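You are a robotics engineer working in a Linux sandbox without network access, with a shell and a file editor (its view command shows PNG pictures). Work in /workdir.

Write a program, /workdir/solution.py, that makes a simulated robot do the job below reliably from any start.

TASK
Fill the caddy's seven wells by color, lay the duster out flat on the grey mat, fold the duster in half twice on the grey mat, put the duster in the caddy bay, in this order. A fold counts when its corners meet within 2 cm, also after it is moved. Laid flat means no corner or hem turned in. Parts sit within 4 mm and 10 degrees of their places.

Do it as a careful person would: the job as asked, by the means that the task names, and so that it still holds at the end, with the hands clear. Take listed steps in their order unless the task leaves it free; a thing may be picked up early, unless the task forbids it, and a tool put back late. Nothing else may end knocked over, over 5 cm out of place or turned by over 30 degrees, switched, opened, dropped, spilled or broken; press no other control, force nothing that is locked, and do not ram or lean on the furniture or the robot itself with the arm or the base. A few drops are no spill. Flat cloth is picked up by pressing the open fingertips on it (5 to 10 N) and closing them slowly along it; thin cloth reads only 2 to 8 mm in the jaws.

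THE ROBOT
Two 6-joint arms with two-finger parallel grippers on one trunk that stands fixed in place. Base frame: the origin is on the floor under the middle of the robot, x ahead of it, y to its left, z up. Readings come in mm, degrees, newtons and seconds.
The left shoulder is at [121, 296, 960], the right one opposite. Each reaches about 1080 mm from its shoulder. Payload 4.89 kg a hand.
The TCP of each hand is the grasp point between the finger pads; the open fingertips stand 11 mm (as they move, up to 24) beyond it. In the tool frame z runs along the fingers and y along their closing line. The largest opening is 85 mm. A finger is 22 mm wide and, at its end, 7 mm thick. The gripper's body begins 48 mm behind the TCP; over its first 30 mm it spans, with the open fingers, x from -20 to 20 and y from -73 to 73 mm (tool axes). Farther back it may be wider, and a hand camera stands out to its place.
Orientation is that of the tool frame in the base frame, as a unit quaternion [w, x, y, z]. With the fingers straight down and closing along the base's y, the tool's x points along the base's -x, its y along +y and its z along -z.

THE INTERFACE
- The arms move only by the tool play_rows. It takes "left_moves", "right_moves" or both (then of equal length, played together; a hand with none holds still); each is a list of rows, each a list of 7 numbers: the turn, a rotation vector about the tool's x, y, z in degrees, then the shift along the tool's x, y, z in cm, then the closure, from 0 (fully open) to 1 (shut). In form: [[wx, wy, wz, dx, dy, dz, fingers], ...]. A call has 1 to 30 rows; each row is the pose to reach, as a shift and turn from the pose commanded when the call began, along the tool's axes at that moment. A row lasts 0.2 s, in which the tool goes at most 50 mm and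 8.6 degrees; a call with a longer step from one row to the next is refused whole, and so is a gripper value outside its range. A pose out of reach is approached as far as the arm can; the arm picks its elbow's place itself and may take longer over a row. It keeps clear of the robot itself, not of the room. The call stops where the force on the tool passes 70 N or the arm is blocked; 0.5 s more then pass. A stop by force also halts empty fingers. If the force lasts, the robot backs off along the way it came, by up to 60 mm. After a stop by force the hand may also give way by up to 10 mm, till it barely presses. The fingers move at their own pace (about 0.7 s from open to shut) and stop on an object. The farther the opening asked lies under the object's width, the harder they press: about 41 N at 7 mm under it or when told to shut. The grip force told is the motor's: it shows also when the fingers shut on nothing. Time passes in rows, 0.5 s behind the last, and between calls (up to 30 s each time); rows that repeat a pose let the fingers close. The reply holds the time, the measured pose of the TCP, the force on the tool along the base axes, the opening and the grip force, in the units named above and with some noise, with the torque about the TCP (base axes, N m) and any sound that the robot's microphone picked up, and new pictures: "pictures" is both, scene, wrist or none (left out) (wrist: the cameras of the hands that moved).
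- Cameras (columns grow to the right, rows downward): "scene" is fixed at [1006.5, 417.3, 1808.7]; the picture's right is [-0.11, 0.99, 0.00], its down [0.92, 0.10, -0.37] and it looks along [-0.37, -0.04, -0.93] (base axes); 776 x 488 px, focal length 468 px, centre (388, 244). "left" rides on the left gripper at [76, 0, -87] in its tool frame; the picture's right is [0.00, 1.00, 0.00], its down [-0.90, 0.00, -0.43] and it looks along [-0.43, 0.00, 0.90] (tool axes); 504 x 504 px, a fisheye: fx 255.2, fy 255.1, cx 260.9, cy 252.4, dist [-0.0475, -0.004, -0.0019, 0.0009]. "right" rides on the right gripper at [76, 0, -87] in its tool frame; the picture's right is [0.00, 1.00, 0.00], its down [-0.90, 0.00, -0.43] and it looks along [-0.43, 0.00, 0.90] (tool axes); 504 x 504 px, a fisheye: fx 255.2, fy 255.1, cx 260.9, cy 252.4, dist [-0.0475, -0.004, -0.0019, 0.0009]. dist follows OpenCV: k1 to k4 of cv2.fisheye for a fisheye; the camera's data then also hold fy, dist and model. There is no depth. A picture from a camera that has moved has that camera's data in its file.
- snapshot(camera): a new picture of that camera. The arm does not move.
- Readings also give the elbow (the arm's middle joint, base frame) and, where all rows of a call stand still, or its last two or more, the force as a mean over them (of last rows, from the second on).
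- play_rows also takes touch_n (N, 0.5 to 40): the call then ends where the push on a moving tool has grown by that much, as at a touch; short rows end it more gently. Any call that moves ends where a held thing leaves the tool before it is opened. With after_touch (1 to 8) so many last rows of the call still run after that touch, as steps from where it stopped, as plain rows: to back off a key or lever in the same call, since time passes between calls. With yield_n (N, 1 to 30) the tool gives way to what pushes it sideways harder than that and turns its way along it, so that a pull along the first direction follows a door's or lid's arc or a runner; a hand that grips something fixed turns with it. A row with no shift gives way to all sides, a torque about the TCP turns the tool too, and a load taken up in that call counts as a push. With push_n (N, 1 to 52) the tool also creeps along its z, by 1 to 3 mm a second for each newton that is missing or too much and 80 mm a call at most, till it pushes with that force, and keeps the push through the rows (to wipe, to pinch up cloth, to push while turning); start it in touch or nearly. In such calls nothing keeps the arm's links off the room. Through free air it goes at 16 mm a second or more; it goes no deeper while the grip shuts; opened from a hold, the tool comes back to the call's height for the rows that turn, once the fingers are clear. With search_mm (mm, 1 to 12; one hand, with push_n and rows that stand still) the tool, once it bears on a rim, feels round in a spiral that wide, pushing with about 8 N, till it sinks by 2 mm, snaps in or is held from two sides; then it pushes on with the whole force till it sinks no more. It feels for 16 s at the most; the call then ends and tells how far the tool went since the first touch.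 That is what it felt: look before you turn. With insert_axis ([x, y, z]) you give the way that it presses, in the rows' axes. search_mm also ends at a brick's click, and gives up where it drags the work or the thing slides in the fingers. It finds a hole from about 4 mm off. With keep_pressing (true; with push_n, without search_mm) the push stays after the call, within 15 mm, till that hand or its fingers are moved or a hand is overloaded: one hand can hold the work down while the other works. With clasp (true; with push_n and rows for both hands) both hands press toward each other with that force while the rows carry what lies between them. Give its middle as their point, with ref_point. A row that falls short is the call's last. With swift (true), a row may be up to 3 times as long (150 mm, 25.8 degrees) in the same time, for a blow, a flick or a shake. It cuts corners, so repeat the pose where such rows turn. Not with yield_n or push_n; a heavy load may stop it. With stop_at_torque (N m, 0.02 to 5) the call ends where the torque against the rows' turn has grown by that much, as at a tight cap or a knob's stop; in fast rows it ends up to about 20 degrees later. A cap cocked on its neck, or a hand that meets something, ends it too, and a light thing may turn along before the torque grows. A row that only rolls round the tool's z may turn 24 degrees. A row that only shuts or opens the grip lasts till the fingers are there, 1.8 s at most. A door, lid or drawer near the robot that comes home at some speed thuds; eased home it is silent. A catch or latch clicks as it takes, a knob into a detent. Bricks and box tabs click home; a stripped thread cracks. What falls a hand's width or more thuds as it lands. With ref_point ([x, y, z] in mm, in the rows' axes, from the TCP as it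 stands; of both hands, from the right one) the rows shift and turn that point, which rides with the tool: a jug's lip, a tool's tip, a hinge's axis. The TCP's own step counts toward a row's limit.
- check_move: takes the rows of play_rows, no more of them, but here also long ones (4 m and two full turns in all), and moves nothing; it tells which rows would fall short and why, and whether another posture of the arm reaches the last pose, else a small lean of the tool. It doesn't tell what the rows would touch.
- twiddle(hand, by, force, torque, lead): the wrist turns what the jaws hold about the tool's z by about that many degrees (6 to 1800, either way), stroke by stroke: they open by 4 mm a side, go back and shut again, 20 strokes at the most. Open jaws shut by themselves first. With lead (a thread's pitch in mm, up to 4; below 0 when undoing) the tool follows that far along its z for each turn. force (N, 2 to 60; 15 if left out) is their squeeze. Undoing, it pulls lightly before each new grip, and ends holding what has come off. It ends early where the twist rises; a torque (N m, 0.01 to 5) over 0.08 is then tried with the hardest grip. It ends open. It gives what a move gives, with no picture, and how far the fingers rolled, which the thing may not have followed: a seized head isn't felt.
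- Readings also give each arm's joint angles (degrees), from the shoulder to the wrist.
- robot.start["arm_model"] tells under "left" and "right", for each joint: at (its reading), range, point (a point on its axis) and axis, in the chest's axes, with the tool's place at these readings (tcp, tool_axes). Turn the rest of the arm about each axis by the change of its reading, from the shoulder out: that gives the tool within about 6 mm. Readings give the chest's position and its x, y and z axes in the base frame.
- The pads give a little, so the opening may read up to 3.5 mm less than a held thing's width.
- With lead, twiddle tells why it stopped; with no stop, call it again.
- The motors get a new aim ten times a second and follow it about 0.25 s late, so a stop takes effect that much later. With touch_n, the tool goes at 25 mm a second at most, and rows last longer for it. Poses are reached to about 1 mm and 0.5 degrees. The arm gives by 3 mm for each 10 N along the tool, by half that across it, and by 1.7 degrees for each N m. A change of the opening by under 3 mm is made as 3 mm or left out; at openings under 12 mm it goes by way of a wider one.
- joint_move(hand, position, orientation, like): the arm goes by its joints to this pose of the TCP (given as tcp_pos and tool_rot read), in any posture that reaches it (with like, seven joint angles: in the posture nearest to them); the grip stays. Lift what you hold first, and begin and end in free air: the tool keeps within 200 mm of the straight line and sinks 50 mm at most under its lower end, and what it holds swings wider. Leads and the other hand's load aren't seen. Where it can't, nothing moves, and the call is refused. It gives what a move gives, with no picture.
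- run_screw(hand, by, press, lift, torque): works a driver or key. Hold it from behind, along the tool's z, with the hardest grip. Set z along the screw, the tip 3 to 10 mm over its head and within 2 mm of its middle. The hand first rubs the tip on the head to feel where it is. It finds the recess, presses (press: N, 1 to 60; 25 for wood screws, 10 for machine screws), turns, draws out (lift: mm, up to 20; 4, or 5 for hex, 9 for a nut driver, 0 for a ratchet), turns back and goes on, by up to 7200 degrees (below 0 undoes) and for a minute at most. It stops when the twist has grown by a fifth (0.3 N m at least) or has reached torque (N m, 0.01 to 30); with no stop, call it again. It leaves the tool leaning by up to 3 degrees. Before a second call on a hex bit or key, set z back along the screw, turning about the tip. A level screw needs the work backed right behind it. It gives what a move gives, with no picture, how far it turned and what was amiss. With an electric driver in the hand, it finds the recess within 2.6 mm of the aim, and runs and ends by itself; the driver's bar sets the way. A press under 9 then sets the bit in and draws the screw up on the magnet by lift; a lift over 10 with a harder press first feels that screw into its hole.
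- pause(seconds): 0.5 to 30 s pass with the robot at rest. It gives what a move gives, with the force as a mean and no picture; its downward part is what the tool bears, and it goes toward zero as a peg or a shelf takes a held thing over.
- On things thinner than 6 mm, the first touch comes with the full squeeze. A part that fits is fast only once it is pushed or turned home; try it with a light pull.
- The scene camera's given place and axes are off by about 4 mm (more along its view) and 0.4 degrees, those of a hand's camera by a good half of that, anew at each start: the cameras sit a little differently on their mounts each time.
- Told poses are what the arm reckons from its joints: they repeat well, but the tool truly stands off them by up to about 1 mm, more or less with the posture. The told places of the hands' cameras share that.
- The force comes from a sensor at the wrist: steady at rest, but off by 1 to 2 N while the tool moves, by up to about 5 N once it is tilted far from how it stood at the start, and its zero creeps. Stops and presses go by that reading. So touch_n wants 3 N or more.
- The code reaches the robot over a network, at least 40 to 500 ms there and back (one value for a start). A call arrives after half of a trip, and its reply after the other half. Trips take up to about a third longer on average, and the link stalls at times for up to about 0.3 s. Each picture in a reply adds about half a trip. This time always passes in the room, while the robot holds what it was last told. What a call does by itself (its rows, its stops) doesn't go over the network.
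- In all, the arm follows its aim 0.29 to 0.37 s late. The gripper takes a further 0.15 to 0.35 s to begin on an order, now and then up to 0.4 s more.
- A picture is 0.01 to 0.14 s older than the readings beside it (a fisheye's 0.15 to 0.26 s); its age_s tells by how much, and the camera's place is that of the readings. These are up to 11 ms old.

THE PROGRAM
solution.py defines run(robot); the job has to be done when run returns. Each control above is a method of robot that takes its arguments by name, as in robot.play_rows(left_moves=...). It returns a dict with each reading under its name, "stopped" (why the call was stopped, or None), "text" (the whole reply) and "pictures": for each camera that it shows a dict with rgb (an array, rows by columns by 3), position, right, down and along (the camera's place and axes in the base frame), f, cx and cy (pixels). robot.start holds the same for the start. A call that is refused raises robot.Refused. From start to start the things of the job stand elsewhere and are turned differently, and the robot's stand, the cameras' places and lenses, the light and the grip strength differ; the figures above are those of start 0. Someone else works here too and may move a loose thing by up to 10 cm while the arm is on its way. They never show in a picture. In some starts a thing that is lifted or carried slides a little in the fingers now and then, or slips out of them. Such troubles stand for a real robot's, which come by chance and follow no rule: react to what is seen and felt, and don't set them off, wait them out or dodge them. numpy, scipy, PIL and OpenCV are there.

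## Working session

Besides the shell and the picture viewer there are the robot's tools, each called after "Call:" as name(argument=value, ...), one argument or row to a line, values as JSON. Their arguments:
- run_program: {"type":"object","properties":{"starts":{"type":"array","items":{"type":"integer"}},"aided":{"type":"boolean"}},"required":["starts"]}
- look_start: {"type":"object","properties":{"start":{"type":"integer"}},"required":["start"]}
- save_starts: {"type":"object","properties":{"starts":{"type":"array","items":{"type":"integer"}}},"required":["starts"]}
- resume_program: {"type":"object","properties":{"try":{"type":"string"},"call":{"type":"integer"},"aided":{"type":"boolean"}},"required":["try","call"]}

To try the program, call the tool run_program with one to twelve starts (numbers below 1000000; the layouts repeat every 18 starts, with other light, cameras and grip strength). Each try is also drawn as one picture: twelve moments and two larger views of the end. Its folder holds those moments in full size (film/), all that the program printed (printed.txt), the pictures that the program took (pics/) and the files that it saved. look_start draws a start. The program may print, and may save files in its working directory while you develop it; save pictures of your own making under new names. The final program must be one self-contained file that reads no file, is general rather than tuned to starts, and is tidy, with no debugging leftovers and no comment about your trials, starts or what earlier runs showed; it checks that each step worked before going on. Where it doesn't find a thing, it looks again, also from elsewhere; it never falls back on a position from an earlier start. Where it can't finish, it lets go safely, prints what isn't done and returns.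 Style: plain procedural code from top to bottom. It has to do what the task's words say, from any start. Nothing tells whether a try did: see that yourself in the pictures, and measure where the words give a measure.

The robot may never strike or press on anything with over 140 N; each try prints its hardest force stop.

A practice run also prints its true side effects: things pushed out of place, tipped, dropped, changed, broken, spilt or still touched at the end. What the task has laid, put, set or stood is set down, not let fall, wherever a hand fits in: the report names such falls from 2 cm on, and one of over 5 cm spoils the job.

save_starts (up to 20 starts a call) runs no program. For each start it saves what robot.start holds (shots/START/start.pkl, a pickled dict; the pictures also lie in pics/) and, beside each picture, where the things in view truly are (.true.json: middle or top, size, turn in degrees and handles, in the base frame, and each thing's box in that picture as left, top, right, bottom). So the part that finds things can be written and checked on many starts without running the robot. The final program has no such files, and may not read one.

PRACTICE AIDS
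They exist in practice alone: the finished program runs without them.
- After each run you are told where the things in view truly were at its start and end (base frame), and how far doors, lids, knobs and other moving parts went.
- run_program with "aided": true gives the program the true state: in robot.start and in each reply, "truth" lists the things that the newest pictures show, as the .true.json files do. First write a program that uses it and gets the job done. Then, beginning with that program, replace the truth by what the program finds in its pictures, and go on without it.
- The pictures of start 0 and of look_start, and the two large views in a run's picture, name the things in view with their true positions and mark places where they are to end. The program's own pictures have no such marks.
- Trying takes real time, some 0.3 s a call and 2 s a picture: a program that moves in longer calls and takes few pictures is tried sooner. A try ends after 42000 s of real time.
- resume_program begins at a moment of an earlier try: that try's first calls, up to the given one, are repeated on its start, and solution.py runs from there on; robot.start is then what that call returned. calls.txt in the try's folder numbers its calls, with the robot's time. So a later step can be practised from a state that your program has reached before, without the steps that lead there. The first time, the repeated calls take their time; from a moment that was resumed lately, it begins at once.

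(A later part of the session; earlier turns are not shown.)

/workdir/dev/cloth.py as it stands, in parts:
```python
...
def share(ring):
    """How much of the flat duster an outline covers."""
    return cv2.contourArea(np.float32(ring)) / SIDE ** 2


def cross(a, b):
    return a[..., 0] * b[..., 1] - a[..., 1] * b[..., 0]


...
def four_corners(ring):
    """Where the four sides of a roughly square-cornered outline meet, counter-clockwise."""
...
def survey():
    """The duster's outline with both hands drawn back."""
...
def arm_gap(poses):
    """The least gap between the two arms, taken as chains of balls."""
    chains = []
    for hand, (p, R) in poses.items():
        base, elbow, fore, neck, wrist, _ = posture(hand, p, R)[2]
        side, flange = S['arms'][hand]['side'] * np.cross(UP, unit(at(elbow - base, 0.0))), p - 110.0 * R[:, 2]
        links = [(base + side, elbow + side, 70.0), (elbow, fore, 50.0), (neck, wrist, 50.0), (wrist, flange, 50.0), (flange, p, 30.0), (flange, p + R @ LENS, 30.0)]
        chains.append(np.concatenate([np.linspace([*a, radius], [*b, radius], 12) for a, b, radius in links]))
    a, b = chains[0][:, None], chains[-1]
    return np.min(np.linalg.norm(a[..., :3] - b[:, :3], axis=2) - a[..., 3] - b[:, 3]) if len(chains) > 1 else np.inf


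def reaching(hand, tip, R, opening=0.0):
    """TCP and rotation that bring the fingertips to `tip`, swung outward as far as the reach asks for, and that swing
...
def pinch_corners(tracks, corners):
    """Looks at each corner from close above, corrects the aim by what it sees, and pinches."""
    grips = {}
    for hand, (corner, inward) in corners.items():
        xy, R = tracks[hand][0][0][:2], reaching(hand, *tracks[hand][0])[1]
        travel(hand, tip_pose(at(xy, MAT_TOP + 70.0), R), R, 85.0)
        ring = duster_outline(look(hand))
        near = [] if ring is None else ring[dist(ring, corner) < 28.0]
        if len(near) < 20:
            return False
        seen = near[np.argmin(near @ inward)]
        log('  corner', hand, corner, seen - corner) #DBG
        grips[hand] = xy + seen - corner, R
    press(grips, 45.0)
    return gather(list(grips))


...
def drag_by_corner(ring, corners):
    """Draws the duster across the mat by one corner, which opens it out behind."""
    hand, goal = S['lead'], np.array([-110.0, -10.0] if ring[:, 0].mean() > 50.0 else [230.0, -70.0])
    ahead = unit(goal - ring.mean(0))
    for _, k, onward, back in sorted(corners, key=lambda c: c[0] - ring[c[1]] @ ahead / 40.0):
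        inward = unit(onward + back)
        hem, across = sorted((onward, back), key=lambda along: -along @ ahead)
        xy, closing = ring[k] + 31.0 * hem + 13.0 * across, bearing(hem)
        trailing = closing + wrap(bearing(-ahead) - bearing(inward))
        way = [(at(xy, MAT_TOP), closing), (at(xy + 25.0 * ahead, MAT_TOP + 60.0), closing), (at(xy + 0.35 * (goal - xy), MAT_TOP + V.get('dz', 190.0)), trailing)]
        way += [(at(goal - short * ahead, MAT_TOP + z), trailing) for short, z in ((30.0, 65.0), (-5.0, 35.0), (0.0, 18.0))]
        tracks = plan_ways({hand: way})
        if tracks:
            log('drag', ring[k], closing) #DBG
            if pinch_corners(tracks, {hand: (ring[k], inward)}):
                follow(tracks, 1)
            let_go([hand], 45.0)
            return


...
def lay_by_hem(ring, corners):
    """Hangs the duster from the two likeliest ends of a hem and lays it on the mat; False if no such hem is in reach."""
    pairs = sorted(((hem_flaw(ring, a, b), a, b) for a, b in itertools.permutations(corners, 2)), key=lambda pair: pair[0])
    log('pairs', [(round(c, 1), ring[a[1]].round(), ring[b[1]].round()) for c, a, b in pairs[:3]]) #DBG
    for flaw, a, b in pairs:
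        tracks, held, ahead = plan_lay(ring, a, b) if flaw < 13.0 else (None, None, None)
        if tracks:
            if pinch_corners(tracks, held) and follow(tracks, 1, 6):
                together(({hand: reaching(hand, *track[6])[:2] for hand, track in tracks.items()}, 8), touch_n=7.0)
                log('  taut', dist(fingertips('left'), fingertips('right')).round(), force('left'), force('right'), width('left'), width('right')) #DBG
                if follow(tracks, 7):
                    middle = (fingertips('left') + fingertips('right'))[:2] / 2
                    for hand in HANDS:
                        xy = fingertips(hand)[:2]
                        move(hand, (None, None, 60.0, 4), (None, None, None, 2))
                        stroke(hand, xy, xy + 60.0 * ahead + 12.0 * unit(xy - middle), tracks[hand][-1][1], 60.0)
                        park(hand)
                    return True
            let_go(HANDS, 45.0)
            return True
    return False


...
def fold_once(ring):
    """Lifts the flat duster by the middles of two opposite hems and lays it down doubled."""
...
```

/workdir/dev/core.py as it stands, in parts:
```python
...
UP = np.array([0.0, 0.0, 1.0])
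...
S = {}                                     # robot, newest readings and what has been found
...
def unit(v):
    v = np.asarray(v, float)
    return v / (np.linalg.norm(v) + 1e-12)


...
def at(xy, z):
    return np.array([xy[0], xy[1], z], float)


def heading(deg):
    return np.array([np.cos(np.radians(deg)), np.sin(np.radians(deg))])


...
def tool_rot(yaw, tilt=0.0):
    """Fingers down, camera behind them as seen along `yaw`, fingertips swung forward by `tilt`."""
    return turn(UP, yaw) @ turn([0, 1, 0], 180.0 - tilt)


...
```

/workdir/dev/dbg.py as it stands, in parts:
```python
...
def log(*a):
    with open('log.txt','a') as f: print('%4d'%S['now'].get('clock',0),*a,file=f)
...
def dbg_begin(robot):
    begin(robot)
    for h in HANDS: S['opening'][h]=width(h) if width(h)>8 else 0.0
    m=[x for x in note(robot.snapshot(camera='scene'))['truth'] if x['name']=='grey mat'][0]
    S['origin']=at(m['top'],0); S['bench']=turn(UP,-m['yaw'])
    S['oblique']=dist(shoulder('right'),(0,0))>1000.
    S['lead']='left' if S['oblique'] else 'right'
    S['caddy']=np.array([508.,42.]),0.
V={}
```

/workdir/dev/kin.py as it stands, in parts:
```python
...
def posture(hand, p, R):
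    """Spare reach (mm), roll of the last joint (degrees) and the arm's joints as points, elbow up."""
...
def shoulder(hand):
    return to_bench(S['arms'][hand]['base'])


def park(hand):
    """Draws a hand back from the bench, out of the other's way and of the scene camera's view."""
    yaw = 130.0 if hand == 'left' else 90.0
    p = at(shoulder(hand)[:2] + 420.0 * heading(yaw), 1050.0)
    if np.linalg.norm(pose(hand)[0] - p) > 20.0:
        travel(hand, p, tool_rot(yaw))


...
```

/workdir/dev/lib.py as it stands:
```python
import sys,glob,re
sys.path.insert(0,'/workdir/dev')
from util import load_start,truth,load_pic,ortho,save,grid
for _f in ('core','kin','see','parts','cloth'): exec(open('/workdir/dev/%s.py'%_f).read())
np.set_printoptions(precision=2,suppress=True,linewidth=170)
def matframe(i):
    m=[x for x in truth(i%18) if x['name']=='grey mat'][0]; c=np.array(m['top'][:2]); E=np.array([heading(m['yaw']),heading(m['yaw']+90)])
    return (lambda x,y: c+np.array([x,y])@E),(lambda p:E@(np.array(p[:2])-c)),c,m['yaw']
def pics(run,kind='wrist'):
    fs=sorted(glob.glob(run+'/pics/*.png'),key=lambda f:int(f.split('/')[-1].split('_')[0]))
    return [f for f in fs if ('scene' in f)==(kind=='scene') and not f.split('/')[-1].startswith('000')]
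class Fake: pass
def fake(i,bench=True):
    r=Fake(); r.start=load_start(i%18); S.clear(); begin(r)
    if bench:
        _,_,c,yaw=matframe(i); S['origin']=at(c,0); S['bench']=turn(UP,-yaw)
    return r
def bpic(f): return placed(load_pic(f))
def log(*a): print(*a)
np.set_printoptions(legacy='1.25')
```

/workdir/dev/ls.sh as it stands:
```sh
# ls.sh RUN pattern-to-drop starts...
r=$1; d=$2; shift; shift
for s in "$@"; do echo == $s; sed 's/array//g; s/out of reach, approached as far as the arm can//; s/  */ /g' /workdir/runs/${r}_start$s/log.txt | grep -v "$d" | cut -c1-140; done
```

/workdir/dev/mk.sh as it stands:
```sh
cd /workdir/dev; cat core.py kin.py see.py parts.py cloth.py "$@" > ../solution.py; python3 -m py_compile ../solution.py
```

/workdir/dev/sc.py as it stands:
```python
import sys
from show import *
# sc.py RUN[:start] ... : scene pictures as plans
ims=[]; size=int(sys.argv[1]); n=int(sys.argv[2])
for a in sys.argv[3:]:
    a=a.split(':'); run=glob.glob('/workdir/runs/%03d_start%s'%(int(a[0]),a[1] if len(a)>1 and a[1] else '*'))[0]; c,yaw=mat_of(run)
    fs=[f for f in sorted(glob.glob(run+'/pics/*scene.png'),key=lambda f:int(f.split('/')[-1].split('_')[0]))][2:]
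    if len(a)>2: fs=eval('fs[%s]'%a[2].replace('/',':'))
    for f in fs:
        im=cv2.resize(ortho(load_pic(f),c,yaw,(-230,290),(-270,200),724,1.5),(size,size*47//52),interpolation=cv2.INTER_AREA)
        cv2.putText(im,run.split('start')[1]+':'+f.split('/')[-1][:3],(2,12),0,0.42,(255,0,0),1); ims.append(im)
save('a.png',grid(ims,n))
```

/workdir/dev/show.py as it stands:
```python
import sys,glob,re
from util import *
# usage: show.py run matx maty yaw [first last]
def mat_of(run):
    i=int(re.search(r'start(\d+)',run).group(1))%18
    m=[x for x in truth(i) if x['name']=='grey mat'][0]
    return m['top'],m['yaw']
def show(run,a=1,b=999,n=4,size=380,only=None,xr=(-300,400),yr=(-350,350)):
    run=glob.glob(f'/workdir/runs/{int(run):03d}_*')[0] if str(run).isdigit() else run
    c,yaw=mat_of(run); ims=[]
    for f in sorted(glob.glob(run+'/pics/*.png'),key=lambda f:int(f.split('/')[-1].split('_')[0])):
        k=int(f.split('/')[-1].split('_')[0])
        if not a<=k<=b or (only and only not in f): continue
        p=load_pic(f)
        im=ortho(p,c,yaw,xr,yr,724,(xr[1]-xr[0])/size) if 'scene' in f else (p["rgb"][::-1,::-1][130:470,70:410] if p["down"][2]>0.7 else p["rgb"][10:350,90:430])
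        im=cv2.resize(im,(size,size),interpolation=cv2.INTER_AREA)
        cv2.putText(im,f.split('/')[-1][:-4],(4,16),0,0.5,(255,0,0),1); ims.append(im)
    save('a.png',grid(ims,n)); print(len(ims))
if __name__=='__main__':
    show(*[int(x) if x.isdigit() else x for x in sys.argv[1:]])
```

```bash
cd /workdir/dev; cat parts.py
```

```text
# ---------------------------------------------------------------- the caddy

POT, STICK = 19.5, 9.5                     # radii
PART_HEIGHT = {POT: 52.0, STICK: 50.0}
DECK, RIM, WELL_FLOOR = 740.0, 745.0, 726.0
WELLS = [(POT, np.array([x, 41.0])) for x in (-68.0, 0.0, 68.0)] + [(STICK, np.array([x, -23.0])) for x in (-75.0, -25.0, 25.0, 75.0)]
LABEL_GAP = {POT: 32.3, STICK: 23.0}       # from a well toward the bay
DECK_HALF = np.array([99.0, 68.0])
BAY = np.array([0.0, -154.0])              # places on the caddy are told from the middle of its deck
LIFT = 64.0                                # carries a part over the others


def on_caddy(spot):
    centre, yaw = S['caddy']
    return centre + spot @ axes(yaw)


def over_caddy(places, spare=0.0):
    centre, yaw = S['caddy']
    local = (places - centre) @ axes(yaw).T
    return (abs(local[..., 0]) < DECK_HALF[0] + spare) & (local[..., 1] < DECK_HALF[1] + spare) & (local[..., 1] > BAY[1] - DECK_HALF[0] - spare)


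def near_wells(spare):
    grid = plan_grid((0, 0), DECK_HALF, 2.5)
    return np.any([dist(grid, spot) < radius + spare for radius, spot in WELLS], axis=0)


def find_caddy(pic, centre, half):
    """Score, middle and turn of the deck: by its empty wells at first, later by its labels and grain."""
    grid = plan_grid(centre, half, 2.5)
    pattern = S.get('deck', contrast(np.where(near_wells(0.5), 25.0, 120.0)[..., None], 5.0))
    field = contrast(colours(pic, grid, DECK), 5.0)
    yaw = best_match(field, grid, pattern, np.arange(0, 360, 5))[2]
    return best_match(field, grid, pattern, yaw + np.arange(-4, 5))


def sight_caddy(hand):
    """Finds the caddy with the hand's camera, looking round its last known place."""
    for shift in [(0.0, 0.0), (-60.0, 0.0), (0.0, 80.0), (0.0, -80.0), (-160.0, 0.0)]:
        spot = S['caddy'][0] + shift
        pic = look_from(hand, spot, 1000.0)
        score, centre, yaw = find_caddy(without_hand(pic), spot, (240.0, 240.0))
        log('sight_caddy', round(score, 2), centre, yaw) #DBG
        if score > 0.4:
            S['caddy'] = centre, yaw
            if dist(centre, spot) < 75.0:
                return pic
    raise Trouble('the caddy is not to be seen')


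def read_caddy(hand):
    """Measures the empty deck, corrects the camera's place along its view by the deck's size, and reads the labels' colours."""
    for attempt in range(6):
        pic = sight_caddy(hand)
        rings = [fit_ring(pic, on_caddy(spot), DECK, radius + 0.5, 5.0) for radius, spot in WELLS]
        good = [(ring[0], spot) for ring, (_, spot) in zip(rings, WELLS) if ring[2] > 0.65]
        if len(good) < 4:
            S['caddy'] = S['caddy'][0] + 30.0 * heading(120.0 * attempt), S['caddy'][1]
            continue
        seen, drawn = (np.array([complex(*g[k]) for g in good]) for k in (0, 1))
        scale, shift = np.polyfit(drawn, seen, 1)
        S['caddy'] = centre, yaw = np.array([shift.real, shift.imag]), np.degrees(np.angle(scale))
        too_high = (pic['position'][2] - DECK) * (1.0 - 1.0 / abs(scale))
        S['lens_shift'][hand][2] -= too_high / pic['along'][2]
        log('read_caddy', len(good), centre, round(yaw, 2), round(too_high, 1)) #DBG
        if abs(too_high) < 1.0:
            break
    else:
        raise Trouble('the wells are not to be made out')
    S['deck'] = contrast(colours(pic, plan_grid(centre, DECK_HALF, 2.5, yaw), DECK), 5.0) * ~near_wells(7.0)
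    borders = plan_grid((0, 0), (18.0, 6.5), 0.5)[[0, 1, -2, -1]]
    S['labels'] = [tone(np.nanmedian(colours(pic, on_caddy(spot - [0.0, LABEL_GAP[radius]] + borders), DECK), axis=(0, 1))) for radius, spot in WELLS]
    log('labels', (np.exp(S['labels']) - 25).round().astype(int).tolist()) #DBG


def label_gap(tones, k):
    return 1.5 * np.percentile(colour_gap(tones, S['labels'][k], 0.17), 35)


def matches(tones, k, allowance):
    """Whether some tones are those of well k's label rather than of another well of its size."""
    gaps = [label_gap(tones, j) if well[0] == WELLS[k][0] else np.inf for j, well in enumerate(WELLS)]
    log('  colour', k, np.round(gaps, 2)) #DBG
    return gaps[k] <= min(gaps) + allowance and gaps[k] < 0.6


def top_tones(pic, xy, z, radius):
    return np.nan_to_num(tone(colours(pic, plan_grid(xy, (radius / 2, radius / 2), 1.0), z)))


def unfilled_wells(hand):
    pic = sight_caddy(hand)
    return {k for k, (radius, spot) in enumerate(WELLS)
            if not matches(top_tones(pic, on_caddy(spot), WELL_FLOOR + PART_HEIGHT[radius], radius), k, 0.15)}


# ---------------------------------------------------------------- finding the parts

def outline(pic, centre, axis, radius):
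    """Points just inside and just outside a part's outline, as the camera casts it on the level of its middle."""
    side = unit(np.cross(axis, [0.3, 0.5, 0.8]))
    ring = radius * heading(np.arange(0.0, 360.0, 15.0)).T @ [side, np.cross(axis, side)]
    rays = centre - pic['position'] + np.concatenate([ring + axis * PART_HEIGHT[radius] / 2, ring - axis * PART_HEIGHT[radius] / 2])
    cast = rays[:, :2] / rays[:, 2:] * (centre - pic['position'])[2] + (pic['position'] - centre)[:2]
    hull = cv2.convexHull(np.float32(cast))[:, 0]
    hull = np.vstack([hull, hull[:1]])
    run = np.r_[0.0, np.cumsum(dist(hull[1:], hull[:-1]))]
    points = np.column_stack([np.interp(np.arange(32) / 32 * run[-1], run, c) for c in hull.T])
    outward = (np.roll(points, -1, 0) - np.roll(points, 1, 0))[:, ::-1] * [1.0, -1.0]
    outward /= np.linalg.norm(outward, axis=1, keepdims=True)
    return np.concatenate([points - 3.0 * outward, points + 2.2 * outward, 0.4 * points[::2]])


def outline_fit(pic, spots, z, axis, radius):
    """How well a part's outline follows edges of the picture at each of some close places, and the tones inside it."""
    seen = tone(colours(pic, spots[:, None] + outline(pic, at(spots.mean(0), z), axis, radius), z))
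    inner, outer = seen[:, :32], seen[:, 32:64]
    along = sum(np.minimum(colour_gap(side, np.roll(side, 1, 1)), colour_gap(side, np.roll(side, -1, 1))) for side in (inner, outer))
    edges = np.nan_to_num(np.maximum(colour_gap(inner, outer) - along, 0.0))
    return np.tanh(edges / 0.12).mean(1), np.nan_to_num(np.concatenate([inner, seen[:, 64:]], 1))


def find_parts(pic, centre, half, radius, lying, before=None):
    """Likely parts of one size in a stretch of the bench: fit, place, tones and the bearing of a lying one.
    What looks the same in an earlier picture counts for less."""
    z = TABLE + (radius if lying else PART_HEIGHT[radius] / 2)
    axis = lambda yaw: at(heading(yaw), 0.0) if lying else UP
    found = []
    for tile in plan_grid(centre, half, 39.0).reshape(-1, 2):
        spots = plan_grid(tile, (18.0, 18.0), 3.0).reshape(-1, 2)
        for yaw in range(0, 180, 15) if lying else [0]:
            fit = outline_fit(pic, spots, z, axis(yaw), radius)[0]
            found.append((fit.max(), spots[fit.argmax()], yaw))
    parts = []
    for rough, spot, yaw in sorted(found, key=lambda f: -f[0]):
        if rough > 0.4 and (spot < WALLS - radius + 8.0).all() and all(dist(spot, part[1]) > 1.5 * radius for part in parts):
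            spots = plan_grid(spot, (4.0, 4.0), 1.0).reshape(-1, 2)
            fits = [(*outline_fit(pic, spots, z, axis(a), radius), a) for a in (yaw + np.arange(-10, 11, 2.5) if lying else [0])]
            fit, own, yaw = max(fits, key=lambda f: f[0].max())
            best = fit.argmax()
            stale = before is not None and np.median(abs(outline_fit(before, spots, z, axis(yaw), radius)[1] - own)[best].max(1)) < 0.1
            parts.append((float(fit[best]) - 0.4 * stale, spots[best], own[best], yaw))
    return parts


def place_parts(pic, spot, wanted, before, duds):
    """The likeliest place of each wanted part in a picture of the bench, and whether it has fallen over."""
    taken = [on_caddy(well) for k, (_, well) in enumerate(WELLS) if k not in wanted]
    seen = []
    for radius in {WELLS[k][0] for k in wanted}:
        seen += [(radius, False, *part) for part in find_parts(pic, spot, (280.0, 240.0), radius, False) if not over_caddy(part[1])]
        if before:
            seen += [(radius, True, fit - 0.05 - 0.2 * over_caddy(xy), xy, own, yaw)
                     for fit, xy, own, yaw in find_parts(pic, spot, (240.0, 200.0), radius, True, before) if all(dist(xy, t) > 22.0 for t in taken)]
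    cost = np.array([[label_gap(own, k) - fit if radius == WELLS[k][0] and all(j != k or dist(xy, dud) > 20.0 for j, dud in duds) else 9.0
                      for radius, _, fit, xy, own, _ in seen] + [-0.25] * len(wanted) for k in wanted])
    log('survey', len(seen), [(wanted[i], '|_'[seen[j][1]], seen[j][3].round().astype(int).tolist(), round(cost[i, j], 2), round(min([c for c, s in zip(cost[i], seen) if dist(s[3], seen[j][3]) > 30] + [0]), 2)) for i, j in zip(*linear_sum_assignment(cost)) if j < len(seen)]) #DBG
    return {wanted[i]: (seen[j][3], seen[j][1]) for i, j in zip(*linear_sum_assignment(cost)) if j < len(seen)}


def see_part(pic, k, xy):
    """Part k from close above: its place and, if it lies on its side, its bearing. None if it isn't there."""
    radius = WELLS[k][0]
    top = TABLE + PART_HEIGHT[radius]
    spots = plan_grid(xy, (14.0, 14.0), 1.0).reshape(-1, 2)
    middle, size, clear = fit_ring(pic, spots[outline_fit(pic, spots, (TABLE + top) / 2, UP, radius)[0].argmax()], top, radius - 0.4, 2.5)
    log(' close', middle, round(size, 1), round(clear, 2)) #DBG
    if clear > 0.7 and abs(size - radius + 0.4) < 1.3 and matches(top_tones(pic, middle, top, radius), k, 0.05):
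        return middle, None
    for fit, middle, own, yaw in sorted(find_parts(pic, xy, (0.0, 0.0), radius, True), key=lambda part: -part[0]):
        log(' lying', round(fit, 2), middle, yaw) #DBG
        if fit > 0.6 + 0.2 * over_caddy(middle) and matches(own, k, 0.1):
            return middle, yaw
    return None


# ---------------------------------------------------------------- handling the parts

def holding_pose(xy, top, R):
    """The TCP's place where the pads hold an upright part just under its top."""
    return at(xy, top - 8.0) - 10.0 * R[:, 2]


def finger_room(xy, yaw, half_width, others):
    """Least gap between the opened fingers at a part and its neighbours."""
    gap = 99.0
    for spot, size in others:
        along, across = axes(yaw) @ (spot - xy)
        gap = min(gap, np.hypot(along - np.clip(along, -24.0, 12.0), max(abs(abs(across) - half_width - 13.0) - 5.0, 0.0)) - size)
    return gap


def grip_cost(free, gap):
    return max(0.0, 20.0 - free) + 100 * (free < 0) + 3 * max(0.0, 8.0 - gap) + 50 * (gap < 1)


def plan_carry(hand, k, xy, others, tilts=(35.0, 27.0, 43.0), sides=(True, False)):
    """Headings of the tool at the part and at its well, and the tilt that it keeps between them."""
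    radius, well = WELLS[k][0], on_caddy(WELLS[k][1])
    plans = []
    for tilt in tilts:
        best = {}
        for at_well, spot in enumerate((xy, well)):
            for yaw in np.arange(0.0, 360.0, 6.0):
                R = reach_rot(yaw, tilt)
                p = holding_pose(spot, TABLE + PART_HEIGHT[radius], R)
                roll = posture(hand, p, R)[1]
                free = min(margin(hand, p + shift, R) for shift in (0.0 * UP, LIFT * UP - at_well * at(3 * radius * heading(yaw), 0.0)))
                cost = abs(abs(roll) - 140.0) / 10 + grip_cost(free, 99.0 if at_well else finger_room(xy, yaw, radius, others))
                best[at_well, roll > 0] = min(best.get((at_well, roll > 0), (np.inf, 0.0)), (cost, yaw))
        plans += [(best[0, side][0] + best[1, side][0] + abs(tilt - 35.0) / 2 + 6 * (not side), best[0, side][1], best[1, side][1], tilt) for side in sides]
    log(' plan', k, np.round(min(plans), 1)) #DBG
    return min(plans)[1:]


def holds(hand, size):
    return abs(width(hand) - size) < 5.0


def set_down(hand, p, R, opening):
    """Lowers what the hand holds till it bears, lets go and rises."""
    move(hand, (at(p, pose(hand)[0][2]), R), (p + 22.0 * UP, R), speed=120.0)
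    move(hand, (p - 6.0 * UP, R, None, 8), touch_n=4.0)
    move(hand, (None, None, opening, 4))
    move(hand, (p + LIFT * UP, R), speed=110.0)


def pick_part(hand, radius, xy, R):
    """Grips the standing part under the hand and lifts it over the others."""
    p = holding_pose(xy, TABLE + PART_HEIGHT[radius], R)
    move(hand, (p + 34.0 * UP, R, 2 * radius + 16.0))
    if move(hand, (p, R), touch_n=6.0):
        move(hand, (None, None, 0.0))
        if not holds(hand, 2 * radius):
            move(hand, (None, None, width(hand) + 12.0))
    move(hand, (p + LIFT * UP, R), speed=110.0)
    return S['opening'][hand] == 0.0 and holds(hand, 2 * radius)


def sight_well(hand, k, yaw, R):
    """Brings the held part up to well k and measures the well's middle; None if it isn't where it was."""
    radius, spot = WELLS[k]
    travel(hand, holding_pose(on_caddy(spot) - (10.0 + 2.6 * radius) * heading(yaw), TABLE + PART_HEIGHT[radius], R) + LIFT * UP, R, speed=160.0)
    if not holds(hand, 2 * radius):
        return None
    well, size, clear = fit_ring(look(hand), on_caddy(spot), DECK, radius + 0.4, 5.0)
    log(' well', well - on_caddy(spot), round(size, 2), round(clear, 2)) #DBG
    if clear < 0.65 or abs(size - radius - 0.3) > 1.0:
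        return None
    S['caddy'] = well - spot @ axes(S['caddy'][1]), S['caddy'][1]
    return well


def seat_part(hand, radius, well, yaw, R):
    """Lowers the held part into a well, trying round the aim where it meets the rim."""
    for shift in [(0.0, 0.0)] + [r * heading(yaw + a) for r in (1.2, 2.4) for a in (0, 180, 60, 240, 120, 300)]:
        p = holding_pose(well + shift, TABLE + PART_HEIGHT[radius], R)
        move(hand, (at(p, pose(hand)[0][2]), R), (at(p, min(pose(hand)[0][2], p[2] + RIM - TABLE + 12.0)), R), (None, None, None, 2), speed=120.0)
        if not holds(hand, 2 * radius):
            return False
        move(hand, (p + 2.0 * UP, R, None, 10), touch_n=4.0)
        foot = pose(hand)[0][2] - p[2] + TABLE
        log(' peck', np.round(shift, 1), round(foot, 1), width(hand)) #DBG
        if foot < RIM - 7.0 and holds(hand, 2 * radius):
            move(hand, (None, None, 2 * radius + 14.0, 3))
            move(hand, (p + LIFT * UP, R), speed=110.0)
            return True
        move(hand, (pose(hand)[0] + 6.0 * UP, R))
    move(hand, (p + LIFT * UP, R), speed=110.0)
    return False


def lying_pose(xy, level, R, opening):
    """The TCP's place with the lowest corner of the pads just above the bench under a lying part."""
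    corner = finger_length(opening) * R[:, 2] - 11.0 * np.clip(2.0 * R[2, 0], -1.0, 1.0) * R[:, 0]
    return at(xy - corner[:2], level + 1.5 - finger_length(opening) * R[2, 2] + 11.0 * abs(R[2, 0]))


def grip_lying(hand, xy, R, size, spare):
    """Feels down to whatever a lying part rests on, grips the part and lifts it."""
    p = lying_pose(xy, TABLE, R, size)
    travel(hand, p + 75.0 * UP, R, size + spare)
    move(hand, (p + 50.0 * UP, R))
    move(hand, (p - 8.0 * UP, R, None, 12), touch_n=4.0)
    move(hand, (pose(hand)[0] + 3.0 * UP, R))
    move(hand, (None, None, 0.0))
    move(hand, (pose(hand)[0] + 60.0 * UP, R), speed=100.0)
    return holds(hand, size)


def lid_end(pic, xy, yaw):
    """+1 if a lying pot's lid, which is wider than its body, points along `yaw`, else -1."""
    widths = []
    for end in (1.0, -1.0):
        grid = plan_grid(xy + 20.0 * end * heading(yaw), (2.5, POT + 5.0), 0.25, yaw)
        profile = np.nan_to_num(np.sqrt(colours(pic, grid, MAT_TOP + POT))).mean(1)
        edge = np.linalg.norm(profile[6:] - profile[:-6], axis=1)
        widths.append(len(edge) - 40 + edge[-40:].argmax() - edge[:40].argmax())
    log(' lid', np.array(widths) / 4) #DBG
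    return 1.0 if widths[0] >= widths[1] else -1.0


def plan_lying_grip(hand, radius, xy, yaw, others):
    """Turn from the part's bearing, tilt and width of a grip that fits beside the neighbours: across the part or by its ends."""
    if not over_caddy(xy):
        rim = plan_grid(on_caddy(BAY * 0.6), (100.0, 160.0), 10.0, S['caddy'][1])
        others = others + [(spot, 2.0) for spot in np.concatenate([rim[0], rim[-1], rim[:, 0], rim[:, -1]]) if dist(spot, xy) < 90.0]
    grips = []
    for square in (0.0, 90.0, 180.0, 270.0):
        size = PART_HEIGHT[radius] if square % 180 else 2 * radius
        for askew in (0.0, 12.0, -12.0, 22.0, -22.0):
            gap = finger_room(xy, yaw + square + askew, size / 2 + abs(askew) / 4, others)
            for tilt in np.arange(-24.0, 43.0, 6.0):
                R = reach_rot(yaw + square + askew, tilt)
                p = lying_pose(xy, TABLE, R, size)
                free = min(margin(hand, p, R), margin(hand, p + 75.0 * UP, R))
                grips.append((grip_cost(free, gap) + abs(tilt) / 4 + abs(askew) / 2 + size / 8, square, askew, tilt, size))
    log(' lying grip', np.round(min(grips), 1)) #DBG
    return min(grips)[1:]


def stand_up(hand, k, xy, yaw, top_end, others):
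    """Takes a fallen part to the mat and stands it up there; tells its place, or None if the fingers lost it."""
    radius = WELLS[k][0]
    square, askew, tilt, size = plan_lying_grip(hand, radius, xy, yaw, others)
    if not grip_lying(hand, xy, reach_rot(yaw + square + askew, tilt), size, 14.0 + abs(askew) / 2):
        return None
    spot = np.clip(shoulder(hand)[:2], -MAT_HALF + 130.0, MAT_HALF - 130.0)
    across = bearing(spot - shoulder(hand)[:2]) - 100.0
    roll = posture(hand, *pose(hand))[1]
    turns = [(a, reach_rot(a + square, tilt)) for a in (across, across + 180.0)]
    laid, R = min(turns, key=lambda t: abs(posture(hand, at(spot, 800.0), t[1])[1] - roll) + 999 * (margin(hand, at(spot, 800.0), t[1]) < 0))
    p = lying_pose(spot, MAT_TOP, R, size)
    travel(hand, at(p, max(pose(hand)[0][2], p[2] + 60.0)), R, speed=160.0)
    if not holds(hand, size):
        return None
    set_down(hand, p, R, size + 14.0)

    pic = look_from(hand, spot, 900.0, 85.0)
    seen = see_part(pic, k, spot)
    if seen is None or seen[1] is None:
        return None
    xy, yaw = seen
    top_end = lid_end(pic, xy, yaw) if radius == POT else top_end * np.sign(heading(yaw) @ heading(laid))
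    down = yaw + 90.0 + 90.0 * top_end
    R = reach_rot(down, 45.0)
    if not grip_lying(hand, xy - 4.0 * heading(down), R, 2 * radius, 14.0):
        return None
    middle = R.T @ (at(xy, MAT_TOP + radius + 60.0) - pose(hand)[0])
    R = reach_rot(down, -45.0)
    move(hand, (at(xy, MAT_TOP + PART_HEIGHT[radius] / 2 + 45.0) - R @ middle, R, None, 14))
    if not holds(hand, 2 * radius):
        return None
    set_down(hand, at(xy, MAT_TOP + PART_HEIGHT[radius] / 2) - R @ middle, R, 2 * radius + 20.0)
    return xy


def carry_to_well(hand, k, xy, R, well_yaw, tilt):
    """Takes a standing part to its well and seats it; where that fails, the hand ends empty."""
    radius = WELLS[k][0]
    if not pick_part(hand, radius, xy, R):
        return False
    if dbg_drop(hand, k): return False #DBG
    for _ in range(3):
        well = sight_well(hand, k, well_yaw, reach_rot(well_yaw, tilt))
        if well is not None or not holds(hand, 2 * radius):
            break
        sight_caddy(hand)
        well_yaw = plan_carry(hand, k, xy, [], [tilt], [posture(hand, *pose(hand))[1] > 0])[1]
    if well is not None and seat_part(hand, radius, well, well_yaw, reach_rot(well_yaw, tilt)):
        return True
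    if holds(hand, 2 * radius):
        travel(hand, holding_pose(xy, TABLE + PART_HEIGHT[radius], R) + LIFT * UP, R, speed=160.0)
        set_down(hand, holding_pose(xy, TABLE + PART_HEIGHT[radius], R), R, 2 * radius + 16.0)
    return False


def fill_wells(hand):
    true_up(hand, look_from(hand, S['caddy'][0], 1000.0, 0.0))
    read_caddy(hand)
    wanted, places, duds, fell_from, before = set(range(len(WELLS))), {}, [], {}, None
    between = (S['caddy'][0] + [MAT_HALF[0] - 60.0, MAT_HALF[1] + 60.0]) / 2
    views = [between + shift for shift in [(0, 0), (0, 0), (0, -200), (-220, -200), (120, 40), (-200, 0), (160, -220), (0, 60)] * 2]
    view = 0
    for _ in range(70):
        if not places:
            wanted = wanted or unfilled_wells(hand)
            if not wanted or view == len(views):
                break
            pic = without_hand(look_from(hand, views[view], 1090.0, 0.0))
            places = place_parts(pic, views[view], sorted(wanted), before, duds)
            before, view = before or pic, view + 1
            continue
        k = min(places, key=lambda j: dist(places[j][0], shoulder(hand)) + 999 * places[j][1] * (1 - 2 * over_caddy(places[j][0])))
        radius, xy = WELLS[k][0], places.pop(k)[0]
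        others = [(spot, 25.0 if fallen else WELLS[j][0]) for j, (spot, fallen) in places.items()]
        pick_yaw, well_yaw, tilt = plan_carry(hand, k, xy, others)
        R = reach_rot(pick_yaw, tilt)
        travel(hand, holding_pose(xy, TABLE + PART_HEIGHT[radius], R) + LIFT * UP, R, 2 * radius + 36.0)
        seen = see_part(look(hand), k, xy)
        if seen is None:
            duds.append((k, xy))
            continue
        xy, lying = seen
        if lying is None:
            dbg_part(xy, R) #DBG
            fell_from[k] = xy
            if carry_to_well(hand, k, xy, R, well_yaw, tilt):
                wanted.remove(k)
                view = 1
                continue
        else:
            stood = stand_up(hand, k, xy, lying, np.sign(heading(lying) @ (xy - fell_from.get(k, xy)) + 1e-6), others)
            if stood is not None:
                places[k] = stood, False
                dbg_parts() #DBG
                continue
        duds = [(k, xy)] if lying is not None else []
        places, view = {}, 1
        log('LOST', k, pose(hand)[0], width(hand)); dbg_parts() #DBG
    if wanted:
        raise Trouble('%d of the wells are not filled' % len(wanted))
```

```bash
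cd /workdir; sh dev/ls.sh 066 'zzzz' 5 9 | cut -c1-200; tail -22 runs/066_start5/calls.txt | cut -c1-200
```

```text
== 5
 7 TRUE survey (243,-175,-1) (308,-240,-1) (315,-13,-1) (206,-49,0) top 57.0 open 0.36 pairs 114 all 226 w 85.3 85.3
 7 share 0.33 [(5.4, ([ 301., -230.])), (1.0, ([337., 14.])), (8.4, ([246., -6.])), (3.4, ([199., -47.])), (5.7, ([ 230., -183.]))]
 7 drag [198.55 -46.79] 43.593223616708634
 16 corner left [198.55 -46.79] [ 7.78 -4.02]
 26 gathered [(6.3, 2.0)] 
 42 TRUE survey (102,-202,1) (248,-132,0) (132,34,2) (-120,-21,1) top 42.0 open 0.65 pairs 256 all 384 w 44.7 85.3
 42 share 0.64 [(2.7, ([ 92., -195.])), (10.8, ([ 149., -172.])), (1.4, ([ 235., -126.])), (2.0, ([115., 79.])), (3.7, ([-128., -13.]))]
 42 pairs [(5.7, ([ 92., -195.]), ([ 235., -126.])), (6.9, ([-128., -13.]), ([ 92., -195.])), (7.1, ([ 235., -126.]), ([115., 79.]))]
 48 corner left [-128.5 -12.62] [ 9.45 -7.36]
 53 corner right [ 92. -195.46] [11.99 -5.17]
 70 gathered [(4.1, 2.0), (6.4, 5.2)] 
 81 taut 262.0 [ 0.14 -0.99 -0.2 ] [ 0.42 -0.14 0.6 ] 2.0 2.0
 104 SHORT [': row 12 (row 12: the arm would meet the other arm; short by 3.0 mm and 0.0 degrees)']
 105 SHORT [' : row 1 (row 1: the arm would meet the other arm; short by 26.0 mm and 0.0 degrees)']
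 109 TRUE survey (-95,-197,1) (179,-125,1) (98,127,1) (-150,79,1) top 29.0 open 0.9 pairs 281 all 387 w 60.0 60.0
 109 flat? 0.886 [288. 291. 257. 290.] [9.4 9.8 8.9 0.1] 9.5
 109 share 0.89 [(1.3, ([ 167., -121.])), (1.2, ([ 82., 144.])), (1.9, ([-176., 81.])), (2.7, ([-110., -189.]))]
 109 pairs [(3.8, ([ 167., -121.]), ([ 82., 144.])), (5.0, ([-176., 81.]), ([-110., -189.])), (5.0, ([ 82., 144.]), ([-176., 81.]))]
 117 corner left [ 81.91 144.19] [11.55 -1.57]
 123 corner right [ 167.45 -120.98] [11.28 -5.98]
 135 gathered [(5.8, 11.3), (8.8, 2.0)] 
 145 taut 259.0 [ 1.41 -5.8 -1.2 ] [-0.78 6.15 0.7 ] 11.3 2.0
 169 SHORT [': row 13 (row 13: the arm would meet the other arm; short by 7.0 mm and 0.0 degrees)']
 170 SHORT [' : row 1 (row 1: the arm would meet the other arm; short by 26.0 mm and 0.0 degrees)']
 174 TRUE survey (172,-166,8) (-98,-199,15) (-146,88,6) (145,127,8) top 16.0 open 0.97 pairs 293 all 406 w 60.0 60.0
 174 flat? 0.972 [295. 306. 299. 280.] [ 5.5 4.8 10.9 6.7] 7.2
 222 TRUE survey (172,-166,7) (-107,-201,13) (-148,90,8) (145,127,5) top 14.0 open 0.98 pairs 293 all 413 w 0.0 0.0
 222 flat? 0.983 [295. 304. 298. 287.] [4.7 3.6 4.8 1.4] 3.8
== 9
 6 TRUE survey (224,-152,-1) (302,-200,-2) (323,24,-1) (220,3,0) top 56.0 open 0.34 pairs 105 all 224 w 85.2 85.2
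 6 share 0.32 [(4.0, ([ 326., -206.])), (3.0, ([337., 24.])), (1.7, ([228., 2.])), (7.8, ([ 239., -161.])), (6.8, ([ 282., -203.]))]
 6 drag [227.63 1.97] -93.21041860429149
 11 corner right [227.63 1.97] [-9.25 -2.24]
 21 gathered [(9.1, 10.4)] 
 38 TRUE survey (51,-142,1) (217,-141,-1) (149,54,11) (-132,-12,1) top 32.0 open 0.53 pairs 224 all 372 w 85.2 45.2
 38 share 0.51 [(3.7, ([ 133., -168.])), (1.2, ([ 219., -139.])), (1.6, ([153., 55.])), (4.9, ([-134., -14.])), (9.3, ([ 51., -137.]))]
 38 pairs [(7.1, ([153., 55.]), ([-134., -14.])), (7.9, ([ 219., -139.]), ([153., 55.])), (10.2, ([-134., -14.]), ([ 133., -168.]))]
 45 corner left [-133.75 -13.9 ] [3.15 1.39]
 50 corner right [152.68 54.88] [-3.39 -3.97]
 61 gathered [(7.6, 2.0), (8.3, 9.6)] 
 71 taut 260.0 [ 3.2 1.1 -0.6] [-2.9 -0.6 -0.4] 2.0 8.8
 101 TRUE survey (-167,-167,1) (120,-189,1) (146,103,1) (-139,68,1) top 19.0 open 0.93 pairs 287 all 413 w 60.0 60.4
 101 flat? 0.925 [293. 299. 260. 294.] [8.5 2.3 0.9 1.7] 4.6
 101 share 0.92 [(1.2, ([ 125., -186.])), (3.8, ([148., 106.])), (1.3, ([-142., 97.])), (0.4, ([-162., -165.]))]
 101 pairs [(2.5, ([-162., -165.]), ([ 125., -186.])), (3.7, ([-142., 97.]), ([-162., -165.])), (5.3, ([148., 106.]), ([-142., 97.]))]
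 110 corner left [-161.85 -164.76] [-5.87 -1.05]
 115 corner right [ 125.14 -185.7 ] [-3.43 -1.18]
 129 gathered [(7.7, 2.0), (6.2, 6.8)] 
 138 taut 262.0 [-0.1 0.4 -0.5] [-0.7 0.7 0.7] 2.0 1.6
 168 TRUE survey (-144,89,13) (146,89,10) (151,-203,6) (-140,-203,5) top 13.0 open 0.99 pairs 291 all 415 w 60.0 59.6
 168 flat? 0.993 [297. 297. 296. 298.] [4.3 5.6 1.3 4. ] 3.1
55 158.5 s play_rows
56 162.0 s play_rows
57 165.4 s play_rows
58 169.0 s play_rows
59 170.2 s play_rows
60 174.5 s play_rows
61 174.9 s snapshot
62 180.1 s play_rows
63 185.2 s play_rows
64 186.6 s play_rows
65 190.1 s play_rows
66 194.3 s play_rows
67 195.7 s play_rows
68 199.8 s play_rows
69 204.0 s play_rows
70 205.4 s play_rows
71 208.8 s play_rows
72 212.6 s play_rows
73 216.8 s play_rows
74 218.2 s play_rows
75 222.9 s play_rows
76 223.3 s snapshot
```

```bash
cd /workdir/dev; cat t4.py; cat > t8.py <<'E'
from lib import *
for i in (0,2,4,5,8,11,13,17):
    fake(i); S['oblique']=True; S['lead']='left'
    print(i, shoulder('left').round(), shoulder('right').round())
fake(5); S['oblique']=True; S['lead']='left'
tip=at((-135,-205),726)
for side in (90,-90):
  R0=tool_rot(-170+side)
  p,R,sw=reaching('right',tip,R0,60.)
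  print(side,sw,posture('right',p,R)[1])
  for yaw in (90,110,130,150,170):
    row=[]
    for r in (420,500,580,660):
        pl=at(shoulder('left')[:2]+r*heading(yaw),1050.)
        row.append([round(arm_gap({'left':(pl,tool_rot(yaw)),'right':(p+dz*UP,R)})) for dz in (0,60)])
    print(yaw,row)
E
python3 t8.py
```

```text
from lib import *
def stand(i):
    r=fake(i); S['oblique']=dist(shoulder('right'),(0,0))>1000.; S['lead']='left' if S['oblique'] else 'right'; return r
def rep(tag,T):
    if not T: return print(tag,None)
    print(tag,{h:[(int(np.degrees(np.arccos(-R[2,2]))),int(posture(h,p,R)[1])) for p,R in t] for h,t in T.items()},[int(min(999,arm_gap(dict(zip(T,P))))) for P in zip(*T.values())])
if __name__=='__main__':
  for i in range(18):
    r=stand(i); ring=duster_outline(placed(r.start['pictures']['scene']))
    d=[x for x in truth(i) if x['name']=='duster'][0]; c3=to_bench(d['own_corners'][3])
    C=sorted(likely_corners(ring),key=lambda c:c[0]+ring[c[1]][0]/40)
    print(i,int(shoulder('right')[0]),round(share(ring),2),c3[:2].round(),[(round(c[0],1),ring[c[1]].round()) for c in C[:3]])
  for i in (0,1,8):
    stand(i); ring=duster_outline(bpic(pics('/workdir/runs/008_start%d'%i,'scene')[-1])); ring=ring+[100,80]
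    C=likely_corners(ring); print(i,round(share(ring),2),[(round(c[0],1),ring[c[1]].round()) for c in C])
    for a,b in zip(C,C[1:]+C[:1]): rep(' ',plan_lay(ring,a,b)[0])
0 [-279. -459.  960.] [  315. -1053.   960.]
2 [-279. -459.  960.] [  315. -1053.   960.]
4 [-279. -459.  960.] [  315. -1053.   960.]
5 [-279. -459.  960.] [  315. -1053.   960.]
8 [-279. -459.  960.] [  315. -1053.   960.]
11 [-279. -459.  960.] [  315. -1053.   960.]
13 [-279. -459.  960.] [  315. -1053.   960.]
17 [-279. -459.  960.] [  315. -1053.   960.]
90 inf 170.08353751682938
90 [[147, 113], [14, 14], [12, 3], [5, -12]]
110 [[230, 206], [-12, -12], [-13, -15], [-14, -16]]
130 [[249, 247], [-6, -6], [-5, -1], [-7, 4]]
150 [[216, 212], [27, 27], [25, 35], [22, 39]]
170 [[175, 171], [69, 69], [66, 74], [62, 71]]
-90 12 -10.287128049459401
90 [[181, 150], [-26, -25], [-23, -31], [-24, -37]]
110 [[230, 229], [-35, -34], [-36, -32], [-37, -32]]
130 [[220, 217], [-15, -15], [-18, -10], [-20, -7]]
150 [[200, 195], [19, 18], [14, 23], [11, 21]]
170 [[166, 163], [60, 60], [56, 59], [52, 56]]
```

```bash
cd /workdir/dev; cat > t8.py <<'E'
from lib import *
fake(5); S['oblique']=True; S['lead']='left'
print(S['arms'])
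tip=at((-135,-205),726)
p,R,sw=reaching('right',tip,tool_rot(-260),60.)
print(np.array(posture('right',p,R)[2]).round())
for r in (420,460,500):
    pl=at(shoulder('left')[:2]+r*heading(130),1050.)
    print(r,np.array(posture('left',pl,tool_rot(130))[2]).round().tolist())
E
python3 t8.py; sed -n 1,12p ../runs/066_start5/calls.txt | cut -c1-200; ls ../runs/066_start5 ../runs/066_start5/film
```

```text
{'left': {'base': array([ 60.1, 420. , 959.9]), 'side': -133.98525999999998, 'upper': 425.0396003171062, 'fore': 392.08329471732173, 'neck': 99.97861076798903, 'hand': 242.00029762531523}, 'right': {'base': array([  60.1, -420. ,  959.9]), 'side': 134.02814999999995, 'upper': 425.0347641401229, 'fore': 392.0335942979685, 'neck': 100.00077693869261, 'hand': 242.04036780448516}}
[[  315. -1053.   960.]
 [  169.  -662.  1043.]
 [   34.  -303.   963.]
 [  -91.  -350.   963.]
 [ -126.  -258.   983.]
 [ -134.  -209.   746.]]
420 [[-279.0, -459.0, 960.0], [-207.0, -503.0, 1376.0], [-534.0, -304.0, 1292.0], [-464.0, -189.0, 1292.0], [-549.0, -137.0, 1292.0], [-549.0, -137.0, 1050.0]]
460 [[-279.0, -459.0, 960.0], [-245.0, -481.0, 1383.0], [-564.0, -273.0, 1292.0], [-491.0, -161.0, 1292.0], [-575.0, -106.0, 1292.0], [-575.0, -106.0, 1050.0]]
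500 [[-279.0, -459.0, 960.0], [-280.0, -458.0, 1385.0], [-594.0, -243.0, 1292.0], [-518.0, -132.0, 1292.0], [-601.0, -76.0, 1292.0], [-601.0, -76.0, 1050.0]]
1 0.2 s snapshot
2 4.7 s play_rows
3 7.3 s play_rows
4 7.7 s snapshot
5 13.9 s play_rows
6 16.0 s play_rows
7 16.4 s snapshot
8 18.8 s play_rows
9 21.8 s play_rows
10 26.2 s play_rows
11 28.1 s play_rows
12 33.5 s play_rows
../runs/066_start5:
calls.txt
film
film.png
log.txt
pics
printed.txt
solution.py

../runs/066_start5/film:
00_0s.png
01_8s.png
02_28s.png
03_43s.png
04_59s.png
05_86s.png
06_110s.png
07_124s.png
08_153s.png
09_175s.png
10_209s.png
11_224s.png
```

```bash
cd /workdir/dev; python3 - <<'E'
s=open('cloth.py').read()
s=s.replace("MAT_TOP + V.get('dz', 190.0)","MAT_TOP + 70.0")
s=s.replace("side, flange = S['arms'][hand]['side'] * np.cross(UP, unit(at(elbow - base, 0.0))), p - 110.0 * R[:, 2]","side, flange = neck - fore, p - 110.0 * R[:, 2]")
s=s.replace("""tracks[hand][-1][1], 60.0)
                        park(hand)""","""tracks[hand][-1][1], 60.0)
                        park(hand, 35.0 * (S['oblique'] and hand == 'left'))""")
open('cloth.py','w').write(s)
s=open('kin.py').read()
s=s.replace("def park(hand):","def park(hand, wider=0.0):").replace("yaw = 130.0 if hand == 'left' else 90.0","yaw = wider + (130.0 if hand == 'left' else 90.0)")
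open('kin.py','w').write(s)
E
cat > e2.py <<'E'


def run(robot):
    dbg_begin(robot)
    try:
        log(fold_once(survey()))
        ring=survey(); log(share(ring),four_corners(ring))
    except Trouble as e: log(e)
E
sh mk.sh dbg.py e2.py
```

```text
(no output)
```

Call:
resume_program(
  try="066_start9",
  call=61,
  aided=true,
)

```text
start 9: the program ran to its end; ended at 222 s after 19 calls; force stops 0; side effects: none; picture: runs/067_start9/film.png
truly, at the start (base frame, mm): paint pot middle [837.0, -380.0, 746.0], turned 84.0 degrees; paint pot middle [1025.0, -562.0, 746.0], turned 155.0 degrees; paint pot middle [904.0, -407.0, 746.0], turned 91.0 degrees; wax stick middle [984.0, -450.0, 745.0], turned -4.0 degrees; wax stick middle [886.0, -360.0, 745.0], turned -100.0 degrees; wax stick middle [1026.0, -389.0, 745.0], turned -118.0 degrees; wax stick middle [878.0, -458.0, 745.0], turned -95.0 degrees; duster middle [693.0, -421.0, 735.0], its own corners [[646.0, -349.0, 721.0], [598.0, -427.0, 720.0], [822.0, -448.0, 721.0], [801.0, -345.0, 722.0]], 34% lying open; grey mat top [798.0, -125.0, 722.0], turned -90.0 degrees; caddy bay top [686.0, -633.0, 726.0], turned -90.0 degrees; touch-up caddy middle [748.0, -633.0, 738.0], turned -90.0 degrees; work shorts middle [768.0, 230.0, 746.0], its own corners (two of the hem, then the upper outer ends) [[845.0, 202.0, 721.0], [668.0, 194.0, 721.0], [779.0, 234.0, 741.0], [789.0, 205.0, 748.0]], the middle of its top edge [840.0, 189.0, 744.0], 21% lying open
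truly, at the end (base frame, mm): paint pot middle [837.0, -380.0, 746.0], turned 84.0 degrees; paint pot middle [1025.0, -562.0, 746.0], turned 155.0 degrees; paint pot middle [904.0, -407.0, 746.0], turned 91.0 degrees; wax stick middle [984.0, -450.0, 745.0], turned -4.0 degrees; wax stick middle [886.0, -360.0, 745.0], turned -100.0 degrees; wax stick middle [1026.0, -389.0, 745.0], turned -118.0 degrees; wax stick middle [878.0, -458.0, 745.0], turned -95.0 degrees; duster middle [710.0, -116.0, 724.0], its own corners [[622.0, 23.0, 723.0], [676.0, -255.0, 722.0], [661.0, -272.0, 728.0], [622.0, 17.0, 729.0]], 51% lying open; grey mat top [798.0, -125.0, 722.0], turned -90.0 degrees; caddy bay top [686.0, -633.0, 726.0], turned -90.0 degrees
```

Call:
resume_program(
  try="066_start5",
  call=76,
  aided=true,
)

```text
start 5: the program ran to its end; ended at 291 s after 20 calls; force stops 0; side effects: none; picture: runs/068_start5/film.png
truly, at the start (base frame, mm): paint pot middle [936.0, 420.0, 746.0], turned 73.0 degrees; paint pot middle [863.0, 346.0, 746.0], turned -86.0 degrees; paint pot middle [847.0, 468.0, 746.0], turned -79.0 degrees; wax stick middle [1041.0, 483.0, 745.0], turned 9.0 degrees; wax stick middle [928.0, 497.0, 745.0], turned 20.0 degrees; wax stick middle [898.0, 585.0, 745.0], turned -138.0 degrees; wax stick middle [793.0, 375.0, 745.0], turned -44.0 degrees; duster middle [707.0, 240.0, 736.0], its own corners [[630.0, 251.0, 721.0], [630.0, 160.0, 721.0], [795.0, 315.0, 721.0], [693.0, 367.0, 722.0]], 36% lying open; grey mat top [582.0, 547.0, 722.0], turned -45.0 degrees; caddy bay top [862.0, 108.0, 726.0], turned -45.0 degrees; work shorts middle [310.0, 776.0, 746.0], its own corners (two of the hem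, then the upper outer ends) [[384.0, 811.0, 721.0], [265.0, 680.0, 721.0], [314.0, 787.0, 741.0], [342.0, 773.0, 748.0]], the middle of its top edge [389.0, 799.0, 744.0], 21% lying open; touch-up caddy middle [906.0, 152.0, 738.0], turned -45.0 degrees
truly, at the end (base frame, mm): paint pot middle [936.0, 420.0, 746.0], turned 73.0 degrees; paint pot middle [863.0, 346.0, 746.0], turned -86.0 degrees; paint pot middle [847.0, 468.0, 746.0], turned -79.0 degrees; wax stick middle [1041.0, 483.0, 745.0], turned 9.0 degrees; wax stick middle [928.0, 497.0, 745.0], turned 20.0 degrees; wax stick middle [898.0, 585.0, 745.0], turned -138.0 degrees; wax stick middle [793.0, 375.0, 745.0], turned -44.0 degrees; duster middle [514.0, 449.0, 724.0], its own corners [[666.0, 407.0, 734.0], [673.0, 413.0, 723.0], [437.0, 593.0, 727.0], [440.0, 594.0, 728.0]], 51% lying open; grey mat top [582.0, 547.0, 722.0], turned -45.0 degrees; caddy bay top [862.0, 108.0, 726.0], turned -45.0 degrees; folded work shorts middle [71.0, 1007.0, 744.0], turned -44.0 degrees; folded work shorts middle [63.0, 1006.0, 728.0], turned -46.0 degrees; work shorts middle [310.0, 776.0, 746.0], its own corners (two of the hem, then the upper outer ends) [[384.0, 811.0, 721.0], [265.0, 680.0, 721.0], [314.0, 787.0, 741.0], [342.0, 773.0, 748.0]], the middle of its top edge [389.0, 799.0, 744.0], 21% lying open
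```

```bash
cd /workdir; sh dev/ls.sh 067 zzz 9; sh dev/ls.sh 068 zzz 5; cd dev; python3 sc.py 400 4 67:9:-2/ 68:5:-2/
```

```text
== 9
 169 TRUE survey (-144,89,13) (146,89,10) (151,-203,6) (-140,-203,5) top 13.0 open 0.99 pairs 291 all 415 w 60.0 59.6
 179 fold 1 [-140.79 -54.59] [154.5 -59.32]
 179 TRUE flat (-144,89,13) (146,89,10) (151,-203,6) (-140,-203,5) top 13.0 open 0.99 pairs 291 all 415 w 60.0 0.0
 199 gathered [(7.4, 2.0), (8.2, 2.0)] 
 213 True
 221 TRUE survey (-148,-176,1) (130,-122,0) (147,-137,6) (-142,-176,7) top 14.0 open 0.51 pairs 23 all 297 w 29.6 30.0
 221 0.502139170692661 [[-143.21 -177.87]
 [ 154.74 -139.73]
 [ 131.99 10.4 ]
 [-162.9 -32.15]]
== 5
 223 TRUE survey (172,-166,7) (-107,-201,13) (-148,90,8) (145,127,5) top 14.0 open 0.98 pairs 293 all 413 w 0.0 0.0
 237 fold 1 [ -4.96 109.31] [ 34.86 -185.76]
 237 TRUE flat (172,-166,7) (-107,-201,13) (-148,90,8) (145,127,5) top 14.0 open 0.98 pairs 293 all 413 w 0.0 0.0
 264 gathered [(7.5, 4.3), (6.7, 3.2)] 
 281 True
 289 TRUE survey (158,-40,12) (159,-30,1) (-135,-70,5) (-134,-67,6) top 14.0 open 0.51 pairs 14 all 296 w 29.6 29.6
 289 0.49566462164569774 [[-126.33 -209.25]
 [ 170.77 -166.98]
 [ 146.34 -20.82]
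 [-147.48 -63.06]]
```

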